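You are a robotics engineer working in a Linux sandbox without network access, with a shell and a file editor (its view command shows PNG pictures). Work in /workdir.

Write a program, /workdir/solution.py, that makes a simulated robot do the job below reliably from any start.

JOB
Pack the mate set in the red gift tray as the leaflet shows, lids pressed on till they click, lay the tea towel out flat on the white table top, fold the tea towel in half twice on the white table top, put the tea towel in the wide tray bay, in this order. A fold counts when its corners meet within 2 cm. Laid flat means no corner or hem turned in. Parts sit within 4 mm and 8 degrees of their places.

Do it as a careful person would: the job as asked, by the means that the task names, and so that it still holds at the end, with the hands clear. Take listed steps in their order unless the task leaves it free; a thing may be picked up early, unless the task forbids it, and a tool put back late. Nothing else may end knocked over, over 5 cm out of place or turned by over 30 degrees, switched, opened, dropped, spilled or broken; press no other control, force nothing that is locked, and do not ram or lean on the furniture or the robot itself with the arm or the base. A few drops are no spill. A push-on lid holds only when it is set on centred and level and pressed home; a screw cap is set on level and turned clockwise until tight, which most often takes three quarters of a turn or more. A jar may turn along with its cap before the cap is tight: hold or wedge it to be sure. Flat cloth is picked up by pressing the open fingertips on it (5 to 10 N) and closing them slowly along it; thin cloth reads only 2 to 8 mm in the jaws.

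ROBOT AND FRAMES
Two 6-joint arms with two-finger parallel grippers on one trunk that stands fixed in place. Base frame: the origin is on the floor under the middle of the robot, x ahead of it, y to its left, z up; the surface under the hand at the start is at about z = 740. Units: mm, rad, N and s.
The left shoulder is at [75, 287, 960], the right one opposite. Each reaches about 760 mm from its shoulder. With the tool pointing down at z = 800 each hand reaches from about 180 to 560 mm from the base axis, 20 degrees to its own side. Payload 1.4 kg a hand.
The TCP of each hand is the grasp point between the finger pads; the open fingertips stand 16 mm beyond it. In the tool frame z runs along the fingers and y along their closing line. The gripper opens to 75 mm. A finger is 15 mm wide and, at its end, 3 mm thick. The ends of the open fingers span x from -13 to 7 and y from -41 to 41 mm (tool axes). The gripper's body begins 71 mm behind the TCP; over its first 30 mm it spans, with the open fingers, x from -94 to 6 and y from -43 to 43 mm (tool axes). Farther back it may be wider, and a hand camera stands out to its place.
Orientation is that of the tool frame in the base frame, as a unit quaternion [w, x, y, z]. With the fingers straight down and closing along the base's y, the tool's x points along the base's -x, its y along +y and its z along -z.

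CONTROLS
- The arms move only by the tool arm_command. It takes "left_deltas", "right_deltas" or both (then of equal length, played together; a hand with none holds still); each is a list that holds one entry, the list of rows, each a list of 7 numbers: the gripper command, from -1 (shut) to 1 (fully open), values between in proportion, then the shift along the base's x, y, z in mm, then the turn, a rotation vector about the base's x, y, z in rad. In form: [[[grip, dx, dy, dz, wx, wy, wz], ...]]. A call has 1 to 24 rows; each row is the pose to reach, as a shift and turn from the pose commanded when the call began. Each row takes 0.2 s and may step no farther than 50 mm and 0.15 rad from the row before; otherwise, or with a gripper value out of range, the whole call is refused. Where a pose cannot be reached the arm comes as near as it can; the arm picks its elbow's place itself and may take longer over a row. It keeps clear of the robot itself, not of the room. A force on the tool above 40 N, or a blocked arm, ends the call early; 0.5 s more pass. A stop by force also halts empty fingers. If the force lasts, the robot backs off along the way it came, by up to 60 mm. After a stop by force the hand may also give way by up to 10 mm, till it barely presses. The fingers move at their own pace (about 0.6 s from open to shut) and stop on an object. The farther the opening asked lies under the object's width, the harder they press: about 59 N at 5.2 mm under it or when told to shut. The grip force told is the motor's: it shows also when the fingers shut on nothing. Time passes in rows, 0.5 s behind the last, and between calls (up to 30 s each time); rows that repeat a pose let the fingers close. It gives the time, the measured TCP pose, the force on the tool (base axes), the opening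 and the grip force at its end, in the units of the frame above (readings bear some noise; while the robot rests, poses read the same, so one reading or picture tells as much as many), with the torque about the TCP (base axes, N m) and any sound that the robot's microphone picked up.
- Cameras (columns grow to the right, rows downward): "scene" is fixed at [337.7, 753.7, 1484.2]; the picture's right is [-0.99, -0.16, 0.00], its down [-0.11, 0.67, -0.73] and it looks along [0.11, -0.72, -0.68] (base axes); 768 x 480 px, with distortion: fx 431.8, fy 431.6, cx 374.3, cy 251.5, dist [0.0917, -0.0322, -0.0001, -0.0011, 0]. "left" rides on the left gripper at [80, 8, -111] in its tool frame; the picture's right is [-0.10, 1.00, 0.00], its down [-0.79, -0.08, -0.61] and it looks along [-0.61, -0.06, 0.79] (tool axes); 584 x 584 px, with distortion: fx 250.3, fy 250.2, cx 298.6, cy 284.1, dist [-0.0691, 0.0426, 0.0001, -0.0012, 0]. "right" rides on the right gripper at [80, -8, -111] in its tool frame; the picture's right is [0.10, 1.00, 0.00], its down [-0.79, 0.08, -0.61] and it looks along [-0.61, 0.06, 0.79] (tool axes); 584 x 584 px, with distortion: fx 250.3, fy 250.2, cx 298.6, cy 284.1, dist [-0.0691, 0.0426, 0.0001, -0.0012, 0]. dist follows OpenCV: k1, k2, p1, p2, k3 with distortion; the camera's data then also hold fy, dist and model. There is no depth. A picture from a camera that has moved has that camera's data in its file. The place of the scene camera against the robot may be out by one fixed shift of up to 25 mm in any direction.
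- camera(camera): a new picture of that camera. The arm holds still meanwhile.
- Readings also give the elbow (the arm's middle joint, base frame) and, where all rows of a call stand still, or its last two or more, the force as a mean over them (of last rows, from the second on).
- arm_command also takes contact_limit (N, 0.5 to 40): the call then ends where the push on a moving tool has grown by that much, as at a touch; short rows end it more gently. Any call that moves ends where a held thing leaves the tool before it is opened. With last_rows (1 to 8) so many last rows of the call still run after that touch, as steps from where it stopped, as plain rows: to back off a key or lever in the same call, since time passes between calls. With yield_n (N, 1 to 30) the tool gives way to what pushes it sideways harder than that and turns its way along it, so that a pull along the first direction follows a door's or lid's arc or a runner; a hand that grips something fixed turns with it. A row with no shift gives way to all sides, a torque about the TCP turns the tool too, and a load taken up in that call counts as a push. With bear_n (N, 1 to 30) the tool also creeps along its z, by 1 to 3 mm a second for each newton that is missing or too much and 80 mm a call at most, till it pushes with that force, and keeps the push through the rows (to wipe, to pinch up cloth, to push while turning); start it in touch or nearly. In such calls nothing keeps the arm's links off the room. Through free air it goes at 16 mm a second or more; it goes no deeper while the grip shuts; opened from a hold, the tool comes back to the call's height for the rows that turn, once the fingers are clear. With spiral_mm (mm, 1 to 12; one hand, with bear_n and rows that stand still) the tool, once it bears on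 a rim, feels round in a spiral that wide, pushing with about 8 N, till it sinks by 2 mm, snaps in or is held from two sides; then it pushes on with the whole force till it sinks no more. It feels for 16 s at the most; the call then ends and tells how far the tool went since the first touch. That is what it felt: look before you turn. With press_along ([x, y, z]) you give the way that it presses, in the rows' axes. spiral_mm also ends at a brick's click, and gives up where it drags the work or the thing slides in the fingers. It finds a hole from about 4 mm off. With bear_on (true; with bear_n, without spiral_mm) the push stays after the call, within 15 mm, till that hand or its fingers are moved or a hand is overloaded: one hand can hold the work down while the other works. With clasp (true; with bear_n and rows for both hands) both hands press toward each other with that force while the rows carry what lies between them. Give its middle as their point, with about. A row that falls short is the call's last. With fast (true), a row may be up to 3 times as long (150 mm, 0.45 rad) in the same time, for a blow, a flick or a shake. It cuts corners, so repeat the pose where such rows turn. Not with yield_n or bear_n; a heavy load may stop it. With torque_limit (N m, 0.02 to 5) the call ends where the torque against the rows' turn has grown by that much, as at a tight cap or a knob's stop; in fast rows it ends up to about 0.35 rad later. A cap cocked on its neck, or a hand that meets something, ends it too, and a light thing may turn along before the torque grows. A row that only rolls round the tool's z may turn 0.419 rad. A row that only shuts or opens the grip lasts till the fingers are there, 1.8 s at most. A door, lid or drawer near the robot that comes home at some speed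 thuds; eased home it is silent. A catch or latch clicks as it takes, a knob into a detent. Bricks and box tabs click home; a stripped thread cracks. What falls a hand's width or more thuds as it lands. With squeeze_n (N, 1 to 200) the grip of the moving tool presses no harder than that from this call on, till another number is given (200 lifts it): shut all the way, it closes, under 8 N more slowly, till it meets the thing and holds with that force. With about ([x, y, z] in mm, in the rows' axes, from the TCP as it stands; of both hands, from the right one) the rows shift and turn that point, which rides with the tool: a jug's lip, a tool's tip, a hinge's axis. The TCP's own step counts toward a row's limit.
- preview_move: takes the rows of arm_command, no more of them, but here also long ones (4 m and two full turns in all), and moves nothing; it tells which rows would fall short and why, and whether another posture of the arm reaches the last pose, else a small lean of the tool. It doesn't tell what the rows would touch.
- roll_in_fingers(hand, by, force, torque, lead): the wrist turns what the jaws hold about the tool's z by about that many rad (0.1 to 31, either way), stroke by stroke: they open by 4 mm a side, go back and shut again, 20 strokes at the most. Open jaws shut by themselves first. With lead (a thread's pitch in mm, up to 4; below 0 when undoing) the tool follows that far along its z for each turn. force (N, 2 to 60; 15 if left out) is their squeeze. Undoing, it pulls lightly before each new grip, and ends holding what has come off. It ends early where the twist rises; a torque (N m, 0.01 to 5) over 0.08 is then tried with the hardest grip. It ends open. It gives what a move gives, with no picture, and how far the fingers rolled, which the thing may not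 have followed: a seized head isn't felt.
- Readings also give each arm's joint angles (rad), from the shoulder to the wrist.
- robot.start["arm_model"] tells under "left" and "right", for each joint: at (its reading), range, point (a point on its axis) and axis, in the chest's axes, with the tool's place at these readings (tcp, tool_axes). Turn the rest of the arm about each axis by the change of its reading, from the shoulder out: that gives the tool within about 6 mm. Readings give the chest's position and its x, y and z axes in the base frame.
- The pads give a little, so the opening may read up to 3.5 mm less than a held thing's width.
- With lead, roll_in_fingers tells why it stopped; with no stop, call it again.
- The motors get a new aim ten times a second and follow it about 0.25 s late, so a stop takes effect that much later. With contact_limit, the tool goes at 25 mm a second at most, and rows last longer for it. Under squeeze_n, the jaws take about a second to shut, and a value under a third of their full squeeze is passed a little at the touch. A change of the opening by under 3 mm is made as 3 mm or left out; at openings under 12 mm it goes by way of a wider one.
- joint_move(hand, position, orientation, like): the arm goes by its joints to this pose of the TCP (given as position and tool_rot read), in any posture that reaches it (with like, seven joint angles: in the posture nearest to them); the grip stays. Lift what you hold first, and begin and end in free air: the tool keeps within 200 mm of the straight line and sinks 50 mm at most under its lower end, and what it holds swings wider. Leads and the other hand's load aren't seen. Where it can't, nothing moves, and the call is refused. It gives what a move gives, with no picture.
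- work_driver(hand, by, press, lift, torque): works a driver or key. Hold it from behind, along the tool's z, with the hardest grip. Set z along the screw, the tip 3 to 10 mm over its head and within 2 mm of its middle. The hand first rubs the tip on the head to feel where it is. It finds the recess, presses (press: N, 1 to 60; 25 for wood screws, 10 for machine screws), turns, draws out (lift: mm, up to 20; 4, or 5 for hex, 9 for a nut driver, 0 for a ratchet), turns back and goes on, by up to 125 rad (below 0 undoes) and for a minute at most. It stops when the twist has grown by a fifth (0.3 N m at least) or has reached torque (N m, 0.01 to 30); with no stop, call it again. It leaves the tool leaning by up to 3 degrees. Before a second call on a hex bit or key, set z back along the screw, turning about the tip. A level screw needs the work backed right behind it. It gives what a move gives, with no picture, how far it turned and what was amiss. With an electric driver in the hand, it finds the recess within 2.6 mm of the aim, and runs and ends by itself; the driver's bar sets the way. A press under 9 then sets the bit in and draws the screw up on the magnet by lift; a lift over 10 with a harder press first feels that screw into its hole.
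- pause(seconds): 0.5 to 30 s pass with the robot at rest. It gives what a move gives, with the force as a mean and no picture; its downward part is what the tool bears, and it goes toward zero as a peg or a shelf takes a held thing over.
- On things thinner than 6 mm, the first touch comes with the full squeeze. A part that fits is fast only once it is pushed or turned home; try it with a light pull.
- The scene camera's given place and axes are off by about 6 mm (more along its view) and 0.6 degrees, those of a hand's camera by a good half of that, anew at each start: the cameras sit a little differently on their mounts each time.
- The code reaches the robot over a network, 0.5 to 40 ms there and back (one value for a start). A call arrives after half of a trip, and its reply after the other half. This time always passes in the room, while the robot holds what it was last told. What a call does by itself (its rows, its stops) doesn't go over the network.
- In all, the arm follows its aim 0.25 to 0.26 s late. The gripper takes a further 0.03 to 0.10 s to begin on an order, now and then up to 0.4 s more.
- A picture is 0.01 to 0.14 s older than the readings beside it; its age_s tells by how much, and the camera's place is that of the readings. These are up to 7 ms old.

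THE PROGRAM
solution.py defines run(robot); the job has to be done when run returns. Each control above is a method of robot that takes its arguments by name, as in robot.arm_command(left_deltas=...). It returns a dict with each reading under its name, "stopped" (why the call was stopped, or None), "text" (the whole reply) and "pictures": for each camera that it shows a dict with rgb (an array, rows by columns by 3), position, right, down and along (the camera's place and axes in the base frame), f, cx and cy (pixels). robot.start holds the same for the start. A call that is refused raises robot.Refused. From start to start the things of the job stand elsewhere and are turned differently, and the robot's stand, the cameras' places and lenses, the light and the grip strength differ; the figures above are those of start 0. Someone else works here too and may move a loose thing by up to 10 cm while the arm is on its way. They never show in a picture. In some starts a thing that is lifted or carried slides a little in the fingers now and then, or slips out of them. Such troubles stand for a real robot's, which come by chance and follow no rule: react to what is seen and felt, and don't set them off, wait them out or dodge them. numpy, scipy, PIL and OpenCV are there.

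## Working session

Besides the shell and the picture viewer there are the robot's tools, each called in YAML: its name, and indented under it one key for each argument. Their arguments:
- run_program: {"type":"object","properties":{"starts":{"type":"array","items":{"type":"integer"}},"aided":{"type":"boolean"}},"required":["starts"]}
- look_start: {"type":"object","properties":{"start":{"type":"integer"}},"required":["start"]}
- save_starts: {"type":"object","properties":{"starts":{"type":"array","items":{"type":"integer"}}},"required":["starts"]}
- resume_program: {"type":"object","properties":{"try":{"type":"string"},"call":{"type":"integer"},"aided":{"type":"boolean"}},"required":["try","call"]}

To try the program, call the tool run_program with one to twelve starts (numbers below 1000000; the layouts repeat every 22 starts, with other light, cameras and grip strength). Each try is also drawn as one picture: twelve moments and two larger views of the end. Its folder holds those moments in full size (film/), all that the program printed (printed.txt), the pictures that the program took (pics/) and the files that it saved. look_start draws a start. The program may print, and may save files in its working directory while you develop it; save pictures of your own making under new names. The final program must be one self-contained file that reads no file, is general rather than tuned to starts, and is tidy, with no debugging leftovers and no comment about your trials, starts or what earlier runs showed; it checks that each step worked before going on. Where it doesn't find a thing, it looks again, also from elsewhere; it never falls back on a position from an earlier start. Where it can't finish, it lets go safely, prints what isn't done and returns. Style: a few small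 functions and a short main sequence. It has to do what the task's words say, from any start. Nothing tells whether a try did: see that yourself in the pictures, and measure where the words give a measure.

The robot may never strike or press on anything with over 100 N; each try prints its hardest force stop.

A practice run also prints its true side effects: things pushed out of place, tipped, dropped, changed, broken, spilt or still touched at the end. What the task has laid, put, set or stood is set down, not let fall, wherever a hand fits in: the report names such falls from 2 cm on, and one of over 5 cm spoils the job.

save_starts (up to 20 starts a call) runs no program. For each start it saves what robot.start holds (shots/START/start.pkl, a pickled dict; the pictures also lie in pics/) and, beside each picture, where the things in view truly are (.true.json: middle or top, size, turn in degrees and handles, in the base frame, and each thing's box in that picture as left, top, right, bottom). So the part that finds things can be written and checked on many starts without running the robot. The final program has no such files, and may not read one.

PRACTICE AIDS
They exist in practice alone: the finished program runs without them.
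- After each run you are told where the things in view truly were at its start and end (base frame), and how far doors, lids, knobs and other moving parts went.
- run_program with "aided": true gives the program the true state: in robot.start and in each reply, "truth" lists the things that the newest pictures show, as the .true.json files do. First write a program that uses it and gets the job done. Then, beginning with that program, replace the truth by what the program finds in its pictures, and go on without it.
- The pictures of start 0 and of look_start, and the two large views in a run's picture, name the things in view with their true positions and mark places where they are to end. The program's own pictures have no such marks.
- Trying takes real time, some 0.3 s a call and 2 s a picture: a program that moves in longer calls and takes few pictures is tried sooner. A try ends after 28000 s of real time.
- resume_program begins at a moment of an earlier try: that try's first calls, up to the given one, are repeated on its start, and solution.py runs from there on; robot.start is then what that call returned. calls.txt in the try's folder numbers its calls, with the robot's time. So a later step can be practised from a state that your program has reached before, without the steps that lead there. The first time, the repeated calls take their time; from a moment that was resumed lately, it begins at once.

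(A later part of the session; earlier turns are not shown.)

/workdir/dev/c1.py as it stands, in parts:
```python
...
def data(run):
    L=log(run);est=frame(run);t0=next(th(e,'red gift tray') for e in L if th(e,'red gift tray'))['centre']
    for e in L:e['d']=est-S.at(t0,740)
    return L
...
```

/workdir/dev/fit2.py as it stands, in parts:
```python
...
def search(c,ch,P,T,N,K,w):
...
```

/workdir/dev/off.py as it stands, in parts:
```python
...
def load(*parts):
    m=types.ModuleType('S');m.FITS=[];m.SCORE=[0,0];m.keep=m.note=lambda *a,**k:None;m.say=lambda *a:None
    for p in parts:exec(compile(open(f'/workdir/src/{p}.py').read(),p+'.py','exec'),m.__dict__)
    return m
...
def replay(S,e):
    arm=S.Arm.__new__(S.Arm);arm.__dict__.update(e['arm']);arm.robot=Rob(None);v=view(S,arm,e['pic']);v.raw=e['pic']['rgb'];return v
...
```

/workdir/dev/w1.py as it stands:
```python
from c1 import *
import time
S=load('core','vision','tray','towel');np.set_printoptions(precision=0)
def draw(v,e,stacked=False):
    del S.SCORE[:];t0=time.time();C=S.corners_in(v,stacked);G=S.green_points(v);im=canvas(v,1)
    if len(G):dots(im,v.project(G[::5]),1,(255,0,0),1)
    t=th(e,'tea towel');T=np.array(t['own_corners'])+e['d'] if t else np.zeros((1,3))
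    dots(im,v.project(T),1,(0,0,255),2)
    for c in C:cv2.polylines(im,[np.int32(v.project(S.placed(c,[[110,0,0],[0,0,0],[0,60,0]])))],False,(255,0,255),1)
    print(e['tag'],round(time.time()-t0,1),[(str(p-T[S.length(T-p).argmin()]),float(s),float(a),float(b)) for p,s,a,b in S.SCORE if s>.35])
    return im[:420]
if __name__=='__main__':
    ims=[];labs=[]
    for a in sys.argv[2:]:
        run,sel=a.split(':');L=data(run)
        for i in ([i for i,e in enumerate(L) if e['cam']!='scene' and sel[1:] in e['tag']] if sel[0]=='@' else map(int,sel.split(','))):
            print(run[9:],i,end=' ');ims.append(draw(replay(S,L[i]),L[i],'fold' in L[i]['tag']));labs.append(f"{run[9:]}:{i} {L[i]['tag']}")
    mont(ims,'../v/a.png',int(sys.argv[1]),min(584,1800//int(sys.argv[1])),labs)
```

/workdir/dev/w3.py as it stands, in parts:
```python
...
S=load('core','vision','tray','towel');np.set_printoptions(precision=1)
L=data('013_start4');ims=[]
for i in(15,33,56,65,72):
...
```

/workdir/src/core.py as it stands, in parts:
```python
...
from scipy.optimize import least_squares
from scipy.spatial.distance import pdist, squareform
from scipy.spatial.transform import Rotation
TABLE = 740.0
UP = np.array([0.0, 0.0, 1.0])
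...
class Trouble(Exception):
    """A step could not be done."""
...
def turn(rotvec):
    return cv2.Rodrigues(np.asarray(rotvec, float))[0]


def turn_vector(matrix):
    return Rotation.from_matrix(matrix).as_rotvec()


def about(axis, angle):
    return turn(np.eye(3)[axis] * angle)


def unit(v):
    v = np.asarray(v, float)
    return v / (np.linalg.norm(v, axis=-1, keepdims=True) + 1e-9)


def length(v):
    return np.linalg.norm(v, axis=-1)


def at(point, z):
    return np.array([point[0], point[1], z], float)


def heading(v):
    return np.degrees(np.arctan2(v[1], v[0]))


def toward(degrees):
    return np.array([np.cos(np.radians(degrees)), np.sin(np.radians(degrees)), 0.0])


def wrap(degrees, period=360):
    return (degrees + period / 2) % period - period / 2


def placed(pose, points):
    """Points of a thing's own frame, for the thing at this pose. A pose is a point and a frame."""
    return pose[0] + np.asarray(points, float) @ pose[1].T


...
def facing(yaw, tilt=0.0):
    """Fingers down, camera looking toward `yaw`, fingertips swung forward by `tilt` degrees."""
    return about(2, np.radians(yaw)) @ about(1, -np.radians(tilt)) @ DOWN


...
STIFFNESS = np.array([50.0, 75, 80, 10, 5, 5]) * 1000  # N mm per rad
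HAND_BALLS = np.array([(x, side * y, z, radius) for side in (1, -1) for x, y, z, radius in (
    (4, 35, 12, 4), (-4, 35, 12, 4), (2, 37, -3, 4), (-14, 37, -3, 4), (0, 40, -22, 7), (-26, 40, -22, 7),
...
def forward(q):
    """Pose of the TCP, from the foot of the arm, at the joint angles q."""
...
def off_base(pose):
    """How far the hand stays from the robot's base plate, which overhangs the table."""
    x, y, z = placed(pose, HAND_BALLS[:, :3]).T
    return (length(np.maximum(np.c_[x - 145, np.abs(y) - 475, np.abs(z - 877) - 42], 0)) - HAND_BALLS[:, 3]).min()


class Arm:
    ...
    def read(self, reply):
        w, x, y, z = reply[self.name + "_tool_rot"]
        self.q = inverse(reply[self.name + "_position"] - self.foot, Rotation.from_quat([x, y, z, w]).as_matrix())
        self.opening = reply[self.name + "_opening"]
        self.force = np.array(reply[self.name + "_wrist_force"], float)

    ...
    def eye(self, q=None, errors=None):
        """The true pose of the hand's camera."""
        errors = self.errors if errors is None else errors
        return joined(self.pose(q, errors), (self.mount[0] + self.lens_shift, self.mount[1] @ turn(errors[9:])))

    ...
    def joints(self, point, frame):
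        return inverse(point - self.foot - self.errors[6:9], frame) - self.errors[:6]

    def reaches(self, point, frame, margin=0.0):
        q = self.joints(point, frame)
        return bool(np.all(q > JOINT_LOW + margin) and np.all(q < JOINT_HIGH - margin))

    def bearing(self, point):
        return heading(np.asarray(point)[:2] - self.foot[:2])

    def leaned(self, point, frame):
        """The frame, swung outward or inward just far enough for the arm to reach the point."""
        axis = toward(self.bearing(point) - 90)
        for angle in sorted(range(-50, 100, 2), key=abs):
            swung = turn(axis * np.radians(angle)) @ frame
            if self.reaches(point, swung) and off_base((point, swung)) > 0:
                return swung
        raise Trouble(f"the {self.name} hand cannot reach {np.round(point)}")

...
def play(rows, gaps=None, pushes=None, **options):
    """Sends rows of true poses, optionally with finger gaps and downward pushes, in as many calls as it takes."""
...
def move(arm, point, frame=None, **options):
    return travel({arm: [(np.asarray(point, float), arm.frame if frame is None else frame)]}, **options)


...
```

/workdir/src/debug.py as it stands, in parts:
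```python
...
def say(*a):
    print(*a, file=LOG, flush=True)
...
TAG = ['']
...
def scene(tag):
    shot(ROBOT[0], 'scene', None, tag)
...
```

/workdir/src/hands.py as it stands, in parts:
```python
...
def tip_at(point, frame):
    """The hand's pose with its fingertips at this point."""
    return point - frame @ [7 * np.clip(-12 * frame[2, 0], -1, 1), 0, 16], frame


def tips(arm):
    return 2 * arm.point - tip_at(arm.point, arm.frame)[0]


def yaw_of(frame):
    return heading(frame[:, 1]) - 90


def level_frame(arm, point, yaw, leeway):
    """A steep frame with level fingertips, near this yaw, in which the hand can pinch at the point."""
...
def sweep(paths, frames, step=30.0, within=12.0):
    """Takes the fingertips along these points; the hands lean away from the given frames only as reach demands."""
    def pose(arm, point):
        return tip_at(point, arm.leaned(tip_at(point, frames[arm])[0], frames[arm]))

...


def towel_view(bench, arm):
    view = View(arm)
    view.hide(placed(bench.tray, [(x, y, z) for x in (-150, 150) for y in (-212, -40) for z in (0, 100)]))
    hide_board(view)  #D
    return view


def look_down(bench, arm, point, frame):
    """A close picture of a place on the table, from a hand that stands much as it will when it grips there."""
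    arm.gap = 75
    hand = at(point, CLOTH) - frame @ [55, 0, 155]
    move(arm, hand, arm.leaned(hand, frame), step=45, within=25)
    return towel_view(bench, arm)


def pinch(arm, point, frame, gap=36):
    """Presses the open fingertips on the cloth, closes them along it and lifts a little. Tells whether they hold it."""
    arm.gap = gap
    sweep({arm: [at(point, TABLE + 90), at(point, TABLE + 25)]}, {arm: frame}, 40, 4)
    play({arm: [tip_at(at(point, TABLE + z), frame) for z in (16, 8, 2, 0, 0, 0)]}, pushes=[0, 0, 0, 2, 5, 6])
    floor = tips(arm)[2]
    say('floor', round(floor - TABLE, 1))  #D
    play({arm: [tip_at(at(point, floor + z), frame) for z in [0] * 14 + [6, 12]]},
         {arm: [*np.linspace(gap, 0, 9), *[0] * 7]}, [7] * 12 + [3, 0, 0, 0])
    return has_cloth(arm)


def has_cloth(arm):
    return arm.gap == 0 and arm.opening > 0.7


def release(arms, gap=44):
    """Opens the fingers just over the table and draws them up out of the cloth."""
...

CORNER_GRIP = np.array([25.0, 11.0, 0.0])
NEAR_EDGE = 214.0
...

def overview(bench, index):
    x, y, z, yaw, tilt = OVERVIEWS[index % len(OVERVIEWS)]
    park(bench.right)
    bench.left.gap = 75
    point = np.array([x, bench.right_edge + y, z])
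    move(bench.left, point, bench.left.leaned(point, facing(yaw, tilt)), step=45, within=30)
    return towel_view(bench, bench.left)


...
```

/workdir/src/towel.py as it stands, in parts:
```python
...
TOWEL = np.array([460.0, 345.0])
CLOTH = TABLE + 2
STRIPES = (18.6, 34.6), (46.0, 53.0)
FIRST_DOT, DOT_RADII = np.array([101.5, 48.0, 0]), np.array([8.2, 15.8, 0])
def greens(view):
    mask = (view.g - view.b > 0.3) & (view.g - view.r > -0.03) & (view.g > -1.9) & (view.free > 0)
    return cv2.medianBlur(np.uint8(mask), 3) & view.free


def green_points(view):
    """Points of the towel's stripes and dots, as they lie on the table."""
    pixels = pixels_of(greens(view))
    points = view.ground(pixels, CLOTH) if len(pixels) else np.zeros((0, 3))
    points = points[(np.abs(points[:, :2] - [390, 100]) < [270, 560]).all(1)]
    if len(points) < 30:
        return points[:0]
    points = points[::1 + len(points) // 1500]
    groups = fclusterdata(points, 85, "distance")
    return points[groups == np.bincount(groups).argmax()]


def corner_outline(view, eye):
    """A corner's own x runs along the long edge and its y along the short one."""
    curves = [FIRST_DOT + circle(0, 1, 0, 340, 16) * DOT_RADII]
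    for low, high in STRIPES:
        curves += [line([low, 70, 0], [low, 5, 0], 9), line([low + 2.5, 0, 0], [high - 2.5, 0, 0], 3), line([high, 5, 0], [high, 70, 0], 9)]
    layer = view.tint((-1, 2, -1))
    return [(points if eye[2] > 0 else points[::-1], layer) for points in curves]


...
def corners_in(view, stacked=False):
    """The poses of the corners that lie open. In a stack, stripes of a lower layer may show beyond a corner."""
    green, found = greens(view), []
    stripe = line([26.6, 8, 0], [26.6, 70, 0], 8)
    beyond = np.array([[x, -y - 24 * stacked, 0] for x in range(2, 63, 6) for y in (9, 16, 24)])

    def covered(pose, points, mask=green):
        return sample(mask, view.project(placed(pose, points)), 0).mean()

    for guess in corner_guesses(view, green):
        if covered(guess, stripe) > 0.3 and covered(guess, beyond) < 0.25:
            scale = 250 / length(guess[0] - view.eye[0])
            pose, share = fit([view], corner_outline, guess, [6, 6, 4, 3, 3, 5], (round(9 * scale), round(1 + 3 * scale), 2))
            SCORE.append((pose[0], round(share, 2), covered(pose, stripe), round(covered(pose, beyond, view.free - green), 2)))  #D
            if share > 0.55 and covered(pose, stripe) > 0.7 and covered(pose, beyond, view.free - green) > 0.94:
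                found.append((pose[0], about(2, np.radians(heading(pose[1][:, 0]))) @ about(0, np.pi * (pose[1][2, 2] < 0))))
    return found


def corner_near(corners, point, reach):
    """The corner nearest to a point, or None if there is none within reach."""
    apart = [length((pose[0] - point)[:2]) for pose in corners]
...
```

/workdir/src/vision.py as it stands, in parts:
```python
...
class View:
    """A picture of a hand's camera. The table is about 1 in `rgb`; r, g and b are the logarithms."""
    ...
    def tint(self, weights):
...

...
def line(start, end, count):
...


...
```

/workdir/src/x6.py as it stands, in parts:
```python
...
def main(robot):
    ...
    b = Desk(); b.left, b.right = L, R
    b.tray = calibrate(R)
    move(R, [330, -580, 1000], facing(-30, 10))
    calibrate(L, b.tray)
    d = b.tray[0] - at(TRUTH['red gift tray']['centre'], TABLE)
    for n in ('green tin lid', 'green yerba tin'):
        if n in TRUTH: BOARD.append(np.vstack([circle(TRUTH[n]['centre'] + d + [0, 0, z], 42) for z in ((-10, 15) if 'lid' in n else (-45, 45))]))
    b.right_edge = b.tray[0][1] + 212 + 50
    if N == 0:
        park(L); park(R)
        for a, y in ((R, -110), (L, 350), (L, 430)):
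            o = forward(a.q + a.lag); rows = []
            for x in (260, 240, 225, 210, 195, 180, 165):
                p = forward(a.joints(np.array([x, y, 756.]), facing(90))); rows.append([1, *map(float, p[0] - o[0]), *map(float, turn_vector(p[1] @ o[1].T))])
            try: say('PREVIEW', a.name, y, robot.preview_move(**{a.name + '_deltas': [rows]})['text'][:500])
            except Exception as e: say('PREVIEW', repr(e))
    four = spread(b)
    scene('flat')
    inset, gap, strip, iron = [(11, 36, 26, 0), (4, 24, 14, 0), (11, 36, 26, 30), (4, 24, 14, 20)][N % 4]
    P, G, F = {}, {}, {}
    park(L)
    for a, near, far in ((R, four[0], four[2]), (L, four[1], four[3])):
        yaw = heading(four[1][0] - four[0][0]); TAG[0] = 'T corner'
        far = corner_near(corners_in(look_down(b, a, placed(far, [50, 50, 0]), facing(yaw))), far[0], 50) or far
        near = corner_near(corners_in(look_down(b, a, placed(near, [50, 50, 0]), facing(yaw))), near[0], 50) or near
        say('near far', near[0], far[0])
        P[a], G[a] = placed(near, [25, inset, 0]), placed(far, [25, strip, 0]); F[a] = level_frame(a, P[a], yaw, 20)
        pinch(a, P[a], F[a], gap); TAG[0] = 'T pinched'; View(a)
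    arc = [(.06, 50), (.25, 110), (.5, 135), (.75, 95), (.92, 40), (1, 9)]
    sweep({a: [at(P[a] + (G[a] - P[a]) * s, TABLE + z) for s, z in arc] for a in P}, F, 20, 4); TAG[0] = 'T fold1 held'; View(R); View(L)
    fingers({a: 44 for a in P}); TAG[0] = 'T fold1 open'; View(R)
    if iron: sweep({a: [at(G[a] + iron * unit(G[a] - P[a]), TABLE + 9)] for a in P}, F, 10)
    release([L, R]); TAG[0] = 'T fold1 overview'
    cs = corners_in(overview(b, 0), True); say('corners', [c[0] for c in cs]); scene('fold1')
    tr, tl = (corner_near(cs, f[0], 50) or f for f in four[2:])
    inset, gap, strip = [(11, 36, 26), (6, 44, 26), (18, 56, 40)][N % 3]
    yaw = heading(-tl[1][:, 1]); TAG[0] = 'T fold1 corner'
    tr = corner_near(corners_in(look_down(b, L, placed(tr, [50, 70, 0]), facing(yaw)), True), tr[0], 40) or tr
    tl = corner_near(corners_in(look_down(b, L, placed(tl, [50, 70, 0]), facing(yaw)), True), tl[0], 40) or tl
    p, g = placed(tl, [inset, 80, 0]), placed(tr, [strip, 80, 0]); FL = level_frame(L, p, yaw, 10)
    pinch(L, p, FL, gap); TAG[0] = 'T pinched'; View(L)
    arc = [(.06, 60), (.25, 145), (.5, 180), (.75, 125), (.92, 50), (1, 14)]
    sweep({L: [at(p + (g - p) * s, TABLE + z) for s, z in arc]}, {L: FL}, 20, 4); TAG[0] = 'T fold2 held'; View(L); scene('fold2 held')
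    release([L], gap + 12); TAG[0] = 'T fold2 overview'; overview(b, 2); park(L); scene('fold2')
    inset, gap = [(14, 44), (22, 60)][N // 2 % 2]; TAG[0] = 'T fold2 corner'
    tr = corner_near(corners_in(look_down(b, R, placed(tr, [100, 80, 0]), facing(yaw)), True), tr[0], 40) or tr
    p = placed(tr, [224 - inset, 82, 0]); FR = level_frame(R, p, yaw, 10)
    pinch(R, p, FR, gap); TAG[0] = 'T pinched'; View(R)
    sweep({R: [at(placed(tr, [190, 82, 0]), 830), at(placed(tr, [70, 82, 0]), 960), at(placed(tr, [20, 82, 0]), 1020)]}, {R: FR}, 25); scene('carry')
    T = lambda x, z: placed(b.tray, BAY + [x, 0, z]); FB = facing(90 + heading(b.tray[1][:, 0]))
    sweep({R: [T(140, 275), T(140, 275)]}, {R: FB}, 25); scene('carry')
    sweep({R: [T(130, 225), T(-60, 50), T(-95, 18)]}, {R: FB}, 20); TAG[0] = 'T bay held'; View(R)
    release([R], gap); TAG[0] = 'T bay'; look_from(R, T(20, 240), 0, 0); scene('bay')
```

View /workdir/v/a.png

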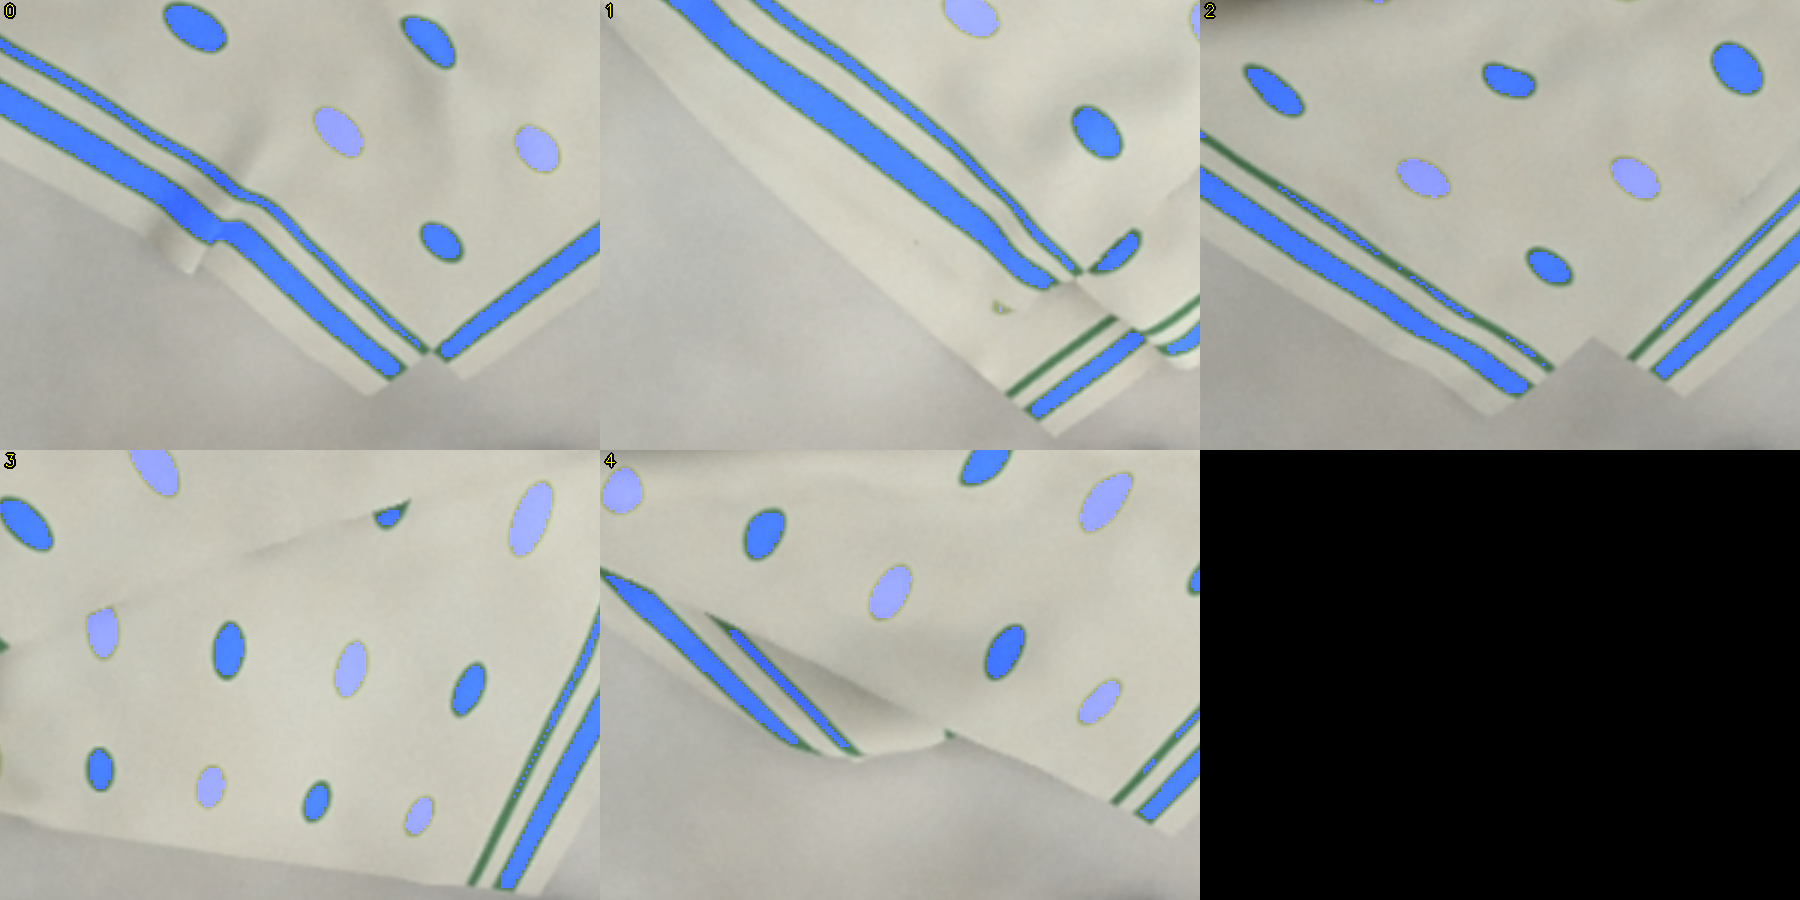

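```bash
cd /workdir; python3 - <<'E'
p='src/towel.py';s=open(p).read()
s=s.replace("mask = (view.g - view.b > 0.3) & (view.g - view.r > -0.03) & (view.g > -1.9) & (view.free > 0)","mask = (view.tint(GREEN) > 0.42) & (view.g - view.r > -0.03) & (view.g - view.b > 0.12) & (view.g > -1.9)")
s=s.replace("layer = view.tint((-1, 2, -1))","layer = view.tint(GREEN)").replace("STRIPES = (","GREEN = (-1, 2, -1)\nSTRIPES = (")
s=s.replace("for x in range(2, 63, 6) for y in (9, 16, 24)])","for x in range(6, 47, 5) for y in (8, 15)])")
s=s.replace("covered(guess, beyond) < 0.25:","covered(guess, beyond) < 0.5:").replace("if share > 0.55 and covered(pose, stripe) > 0.7 and covered(pose, beyond, view.free - green) > 0.94:","if share > 0.68 and covered(pose, stripe) > 0.7 and covered(pose, beyond, view.free - green) > 0.9:")
s=s.replace("len(points) // 1500]","len(points) // 1000]")
open(p,'w').write(s)

p='src/core.py';s=open(p).read()
s=s.replace("np.c_[x - 145,","np.c_[x - 163,")
s=s.replace('''        """The frame, swung outward or inward just far enough for the arm to reach the point."""
        axis = toward(self.bearing(point) - 90)
        for angle in sorted(range(-50, 100, 2), key=abs):
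            swung = turn(axis * np.radians(angle)) @ frame
''','''        """The frame, swung outward or inward, and turned if need be, just far enough for the arm to reach the point."""
        axis = toward(self.bearing(point) - 90)
        for lean, spin in LEANS:
            swung = turn(axis * np.radians(lean)) @ about(2, np.radians(spin)) @ frame
''')
s=s.replace("HAND_BALLS = ","LEANS = sorted(product(range(-50, 100, 2), range(-90, 91, 10)), key=lambda pair: abs(pair[0]) + 2.5 * abs(pair[1]))\nHAND_BALLS = ",1)
open(p,'w').write(s)

p='src/hands.py';s=open(p).read()
s=s.replace('''    hand = at(point, CLOTH) - frame @ [55, 0, 155]
''','''    frame = facing(yaw_of(frame), max(0.0, np.degrees(np.arcsin(-frame[2, 0]))))
    hand = at(point, CLOTH) - frame @ [35, 0, 165]
''')
i,j=s.index('def pinch'),s.index('def has_cloth')
s=s[:i]+'''def pinch(arm, point, frame, gap, push=7, roll=0):
    """Presses the open fingertips on the cloth, closes them along it and lifts a little. Tells whether they hold it."""
    arm.gap = gap
    frame = frame @ about(0, np.radians(roll)); up = abs(np.sin(np.radians(roll))) / 2
    sweep({arm: [at(point, TABLE + 80), at(point, TABLE + 25 + up * gap)]}, {arm: frame}, 40, 4)
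    play({arm: [tip_at(at(point, TABLE + z + up * gap), frame) for z in (16, 8, 3, 2, 2, 2)]}, pushes=[0, 0, 0, 2, 4, 5])
    floor = tips(arm)[2] - up * gap
    say('floor', round(floor - TABLE, 1))  #D
    gaps = [*np.linspace(gap, 0, 9), *[0] * 7]
    play({arm: [tip_at(at(point, floor + z + up * g), frame) for g, z in zip(gaps, [0] * 14 + [6, 12])]},
         {arm: gaps}, [push] * 12 + [3, 0, 0, 0])
    if tips(arm)[2] < floor + 6:
        move(arm, *tip_at(at(point, floor + 12), frame))
    return has_cloth(arm)


'''+s[j:]
s=s[:s.index('CORNER_GRIP = ')]+'''CORNER_GRIP = np.array([28.0, 19.0, 0.0])
NEAR_EDGE = 224.0


def park(arm):
    move(arm, np.array([350, 430 * arm.side, 980.0]), facing(0, 5), step=45, within=50)


def overview(bench, stacked=False):
    """The open corners and the green points of the towel, from three pictures of the left hand."""
    park(bench.right)
    bench.left.gap, corners, green = 75, [], []
    for y in (400, 230, 60):
        view = towel_view(bench, bench.left, (np.array([285, bench.right_edge + y, 1030]), facing(0, 6)))
        corners += [(length(pose[0] - view.eye[0]), pose) for pose in corners_in(view, stacked)]
        green.append(green_points(view))
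    distinct = []
    for _, pose in sorted(corners, key=lambda entry: entry[0]):
        distinct += [] if corner_near(distinct, pose[0], 30) else [pose]
    say('corners', [c[0][:2].round() for c in distinct])  #D
    return distinct, np.vstack(green)


def flat_corners(corners):
    """Near right, near left, far right and far left corner, if the towel lies flat in front of the robot; else None."""
    for first in corners:
        places = placed(first, [[0, 0, 0], [TOWEL[0], 0, 0], [0, TOWEL[1], 0], [*TOWEL, 0]])
        four = [corner_near(corners, place, 70) for place in places]
        if first[1][1, 0] > 0.95 and first[1][0, 1] > 0 and all(four):
            misses = pdist([pose[0][:2] for pose in four]) - pdist(places)
            say('flat misses', misses)  #D
            if np.abs(misses).max() < 20 and all(abs(pose[0][0] - NEAR_EDGE - 20) < 45 for pose in four[:2]):
                return four
    return None


def ends_to_lift(corners, green):
    """Where the right and the left hand are to take the towel: at the ends of what is most likely a long edge."""
    outline = at(np.zeros(2), CLOTH) + np.pad(cv2.approxPolyDP(cv2.convexHull(np.float32(green[:, :2])), 35, True)[:, 0], ((0, 0), (0, 1)))
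    options = []
    for ends in zip(outline, np.roll(outline, 1, 0)):
        striped = np.mean([length(green - point).min() < 20 for point in line(*ends, 12)])
        options.append((200 + abs(length(ends[0] - ends[1]) - 420) + 100 * striped, ends))
    for pose in corners:
        ends = placed(pose, [[0, 0, 0], [TOWEL[0] - 20, 0, 0]])
        if (off := length(green - ends[1]).min()) < 80 and length(green - ends[0]).min() < 40 and ends[:, 0].min() > 170:
            options.append((off + 40 * (corner_near(corners, ends[1], 80) is None) + 0.05 * ends[:, 0].sum(), ends))
    ends = min(options, key=lambda option: option[0])[1]
    if length(ends[0] - ends[1]) < 330:
        ends = outline[list(np.unravel_index(cdist(outline, outline).argmax(), (len(outline),) * 2))]
    return sorted(ends, key=lambda end: end @ toward(60))


def take_end(bench, arm, end, other):
    """Pinches the corner, or else the outermost stripes, at one end. Returns the yaw for holding it, or None."""
    inward = unit(other - end)
    for attempt in range(3):
        along = heading(-inward * arm.side)
        view = look_down(bench, arm, end + 40 * inward, level_frame(arm, end + 20 * inward, along, 90))
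        green = green_points(view)
        green = green[length(green - end) < 110]
        corner = corner_near(corners_in(view), end, 70)
        if corner and corner[1][:, 0] @ inward > 0.8:
            end, along = corner[0], heading(-corner[1][:, 0] * arm.side)
            point = placed(corner, CORNER_GRIP + [3 * attempt, 9 * attempt, 0])
        elif len(green):
            end = green[(green @ inward).argmin()]
            point = green[length(green - end) < 42].mean(0) + (3 + 9 * attempt) * inward
        else:
            return None
        frame = level_frame(arm, point, along, 90)
        say('take_end', arm.name, bool(corner), point, round(along), round(yaw_of(frame)), 24 + 10 * attempt)  #D
        if pinch(arm, point, frame, 24 + 10 * attempt):
            return float(np.clip(90 + wrap(yaw_of(frame) - along), 0, 100))
        release([arm])
    return None


def stretch(bench, frames):
    """Lifts the towel and draws the hands apart until it is taut. Returns the y of each hand, or None after a slip."""
    left, right = bench.left, bench.right
    start, span = bench.right_edge + CORNER_GRIP[0], length(tips(left) - tips(right))
    sweep({arm: [tips(arm) + 110 * UP] for arm in frames}, {arm: arm.frame for arm in frames}, within=40)
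    for wanted in np.arange(max(span - 15, 270), 580, 24):
        sweep({right: [[400, start, 960]], left: [[400, start + wanted, 960]]}, frames, within=40)
        span = tips(left)[1] - tips(right)[1]
        say('stretch', round(wanted), round(span))  #D
        if not (has_cloth(left) and has_cloth(right)):
            return None
        if 9 < wanted - span < 40:
            break
    return {right: start, left: start + span - 6}


def lay_out(bench, yaws):
    """Lets the towel hang from both hands and draws it down onto the table, toward the robot."""
    frames = {arm: facing(yaw) for arm, yaw in yaws.items()}
    if sides := stretch(bench, frames):
        for way in ([(430, 1110), (570, 1100), (570, 1100)], [(550, 1045), (NEAR_EDGE + 55, 775), (NEAR_EDGE + 24, 748)]):
            sweep({arm: [[x, y, z] for x, z in way] for arm, y in sides.items()}, frames, 25)
        scene('lay')  #D
    release(list(frames))


def spread(bench):
    """Lifts and lays the towel until it lies flat. Returns its corners."""
    left, right = bench.left, bench.right
    for attempt in range(6):
        TAG[0] = 'T overview'  #D
        corners, green = overview(bench)
        if four := flat_corners(corners):
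            return four
        if len(green) < 30:
            raise Trouble("the towel is not to be seen")
        first, second = ends_to_lift(corners, green)
        park(left)
        TAG[0] = 'T end'  #D
        if (yaw := take_end(bench, right, first, second)) is None:
            continue
        if length(first - second) < 350:
            aside = at([300, tips(right)[1] - 130], TABLE + 45)
            sweep({right: [tips(right) + [10, -20, 30], aside]}, {right: facing(75, 20)})
        TAG[0] = 'T end'  #D
        if (other_yaw := take_end(bench, left, second, first)) is None:
            release([right])
        else:
            lay_out(bench, {right: yaw, left: other_yaw})
    raise Trouble("the towel does not lie flat")
'''
s=s.replace('''def towel_view(bench, arm):
    view''','''def towel_view(bench, arm, pose):
    """A picture from this pose of the open hand, without the packed half of the tray."""
    arm.gap = 75
    move(arm, pose[0], arm.leaned(*pose), step=45, within=25)
    view''')
s=s.replace('''    arm.gap = 75
    frame = facing(yaw_of''','''    frame = facing(yaw_of''').replace('''    hand = at(point, CLOTH) - frame @ [35, 0, 165]
    move(arm, hand, arm.leaned(hand, frame), step=45, within=25)
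    return towel_view(bench, arm)''','''    return towel_view(bench, arm, (at(point, CLOTH) - frame @ [35, 0, 165], frame))''').replace("bench.left.gap, corners, green = 75, [], []","corners, green = [], []")
open(p,'w').write(s)

p='src/x6.py';s=open(p).read()
i,j=s.index('    if N == 0:'),s.index('    four = spread(b)')
s=s[:i]+'''    if N == 0:
        park(L); park(R)
        for a, y in ((R, 100), (L, 400)):
          for yaw, tilt in ((-30, 0), (0, 0), (0, -20), (30, 0), (30, -20), (60, 0), (60, -20), (75, 0), (90, 0), (90, 20), (90, -20), (105, 0)):
            o = forward(a.q + a.lag); rows = []; xs = range(300, 160, -8); mine = 0
            for x in xs:
                pose = np.array([x, y, 756.]), facing(yaw, tilt); mine = x if off_base(pose) > 0 and a.reaches(*pose) else mine
                p = forward(a.joints(*pose)); rows.append([1, *map(float, p[0] - o[0]), *map(float, turn_vector(p[1] @ o[1].T))])
            t = robot.preview_move(**{a.name + '_deltas': [rows]})['text']; m = __import__('re').search(r'\\(row (\\d+): ([^;]*)', t)
            say('PREVIEW', a.name, yaw, tilt, 'mine', mine, 'true', m and (xs[int(m[1]) - 1] + 8, m[2]))
'''+s[j:]
s=s.replace("[(11, 36, 26, 0), (4, 24, 14, 0), (11, 36, 26, 30), (4, 24, 14, 20)]","[(19, 24, 26, 0), (30, 28, 38, 0), (19, 24, 26, 25), (15, 16, 19, 0)]")
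s=s.replace("pinch(a, P[a], F[a], gap); TAG","pinch(a, P[a], F[a], gap) or (release([a]), pinch(a, P[a] + [6, 0, 0], F[a], gap + 6)); TAG")
s=s.replace("cs = corners_in(overview(b, 0), True); say('corners', [c[0] for c in cs]); scene('fold1')","cs, _ = overview(b, True); scene('fold1')")
i,j=s.index("    inset, gap, strip = [(11, 36, 26)"),s.index("    arc = [(.06, 60)")
s=s[:i]+'''    yaw = heading(-tl[1][:, 1]); TAG[0] = 'T fold1 corner'
    tr = corner_near(corners_in(look_down(b, L, placed(tr, [50, 70, 0]), facing(yaw)), True), tr[0], 40) or tr
    V = [(26, 30, 7, 0), (38, 56, 12, 0), (12, 44, 7, 10), (14, 50, 7, 25)]; V = V[N % 4:] + V[:N % 4]; got = []
    for k in range(5):
        inset, gap, push, roll = V[k] if k < 4 else V[int(np.argmax(got))]; TAG[0] = 'T fold1 corner'
        tl = corner_near(corners_in(look_down(b, L, placed(tl, [50, 70, 0]), facing(yaw)), True), tl[0], 40) or tl
        p, g = placed(tl, [inset, 80, 0]), placed(tr, [inset + gap / 2 - 8, 80, 0]); FL = level_frame(L, p, yaw, 10)
        pinch(L, p, FL, gap, push, roll); got.append(L.opening); sweep({L: [at(p, TABLE + 60)]}, {L: FL}); say('TWO', (inset, gap, push, roll), L.opening)
        TAG[0] = f'T two {inset} {gap} {roll} op{L.opening}'; View(L)
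        if k < 4: sweep({L: [placed(tl, [inset + gap / 2 - 15, 80, 10])]}, {L: FL}); release([L], gap + 10)
'''+s[j:]
s=s.replace("overview(b, 2); park(L)","overview(b, True); park(L)").replace("[(14, 44), (22, 60)]","[(14, 44), (30, 60)]")
open(p,'w').write(s)
E
sed -i 's/import pdist, squareform/import cdist, pdist/' src/core.py
python3 build.py core vision tray towel hands debug x6; cd dev; python3 w1.py 5 013_start4:@overview 013_start0:16,17,18,19 013_start5:8 013_start1:8 >/dev/null; cat > w4.py <<'E'
from c1 import *
S=load('core','vision','tray','towel','hands');np.set_printoptions(precision=0)
for run in ('013_start4','013_start0','013_start1','013_start5','013_start3'):
  for i,e in enumerate(data(run)):
    if 'overview' in e['tag']:v=replay(S,e);C=S.corners_in(v);print(run[9:],i,len(C),np.array(S.ends_to_lift(C,S.green_points(v)))[:,:2].ravel())
for y,t in((0,0),(90,0)):print(S.turn_vector(S.facing(0)@S.about(0,.2)@S.facing(0).T),(S.facing(0)@S.about(0,.2))[:,1])
E
python3 w4.py
```

```text
4 8 0 [205. 177. 469. 239.]
4 15 1 [486. 242. 188. 566.]
4 24 0 [ 649. -330.  562.  128.]
4 33 1 [190.  34. 502. 281.]
4 40 0 [260. -22. 405. 314.]
4 49 0 [202. 108. 258. 543.]
4 56 1 [499. 199. 180. 502.]
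4 65 0 [248.  12. 260. 450.]
4 72 1 [241.  12. 490. 375.]
0 8 0 [255.  75. 517. 163.]
0 16 1 [451. 158. 251. 431.]
1 8 0 [191. 171. 453. 220.]
5 8 1 [178. 149. 455. 156.]
3 8 0 [210.  61. 464. 150.]
3 15 0 [ 548. -236.  252.  -22.]
[-0.  0.  0.] [ 0.  1. -0.]
[-0.  0.  0.] [ 0.  1. -0.]
```

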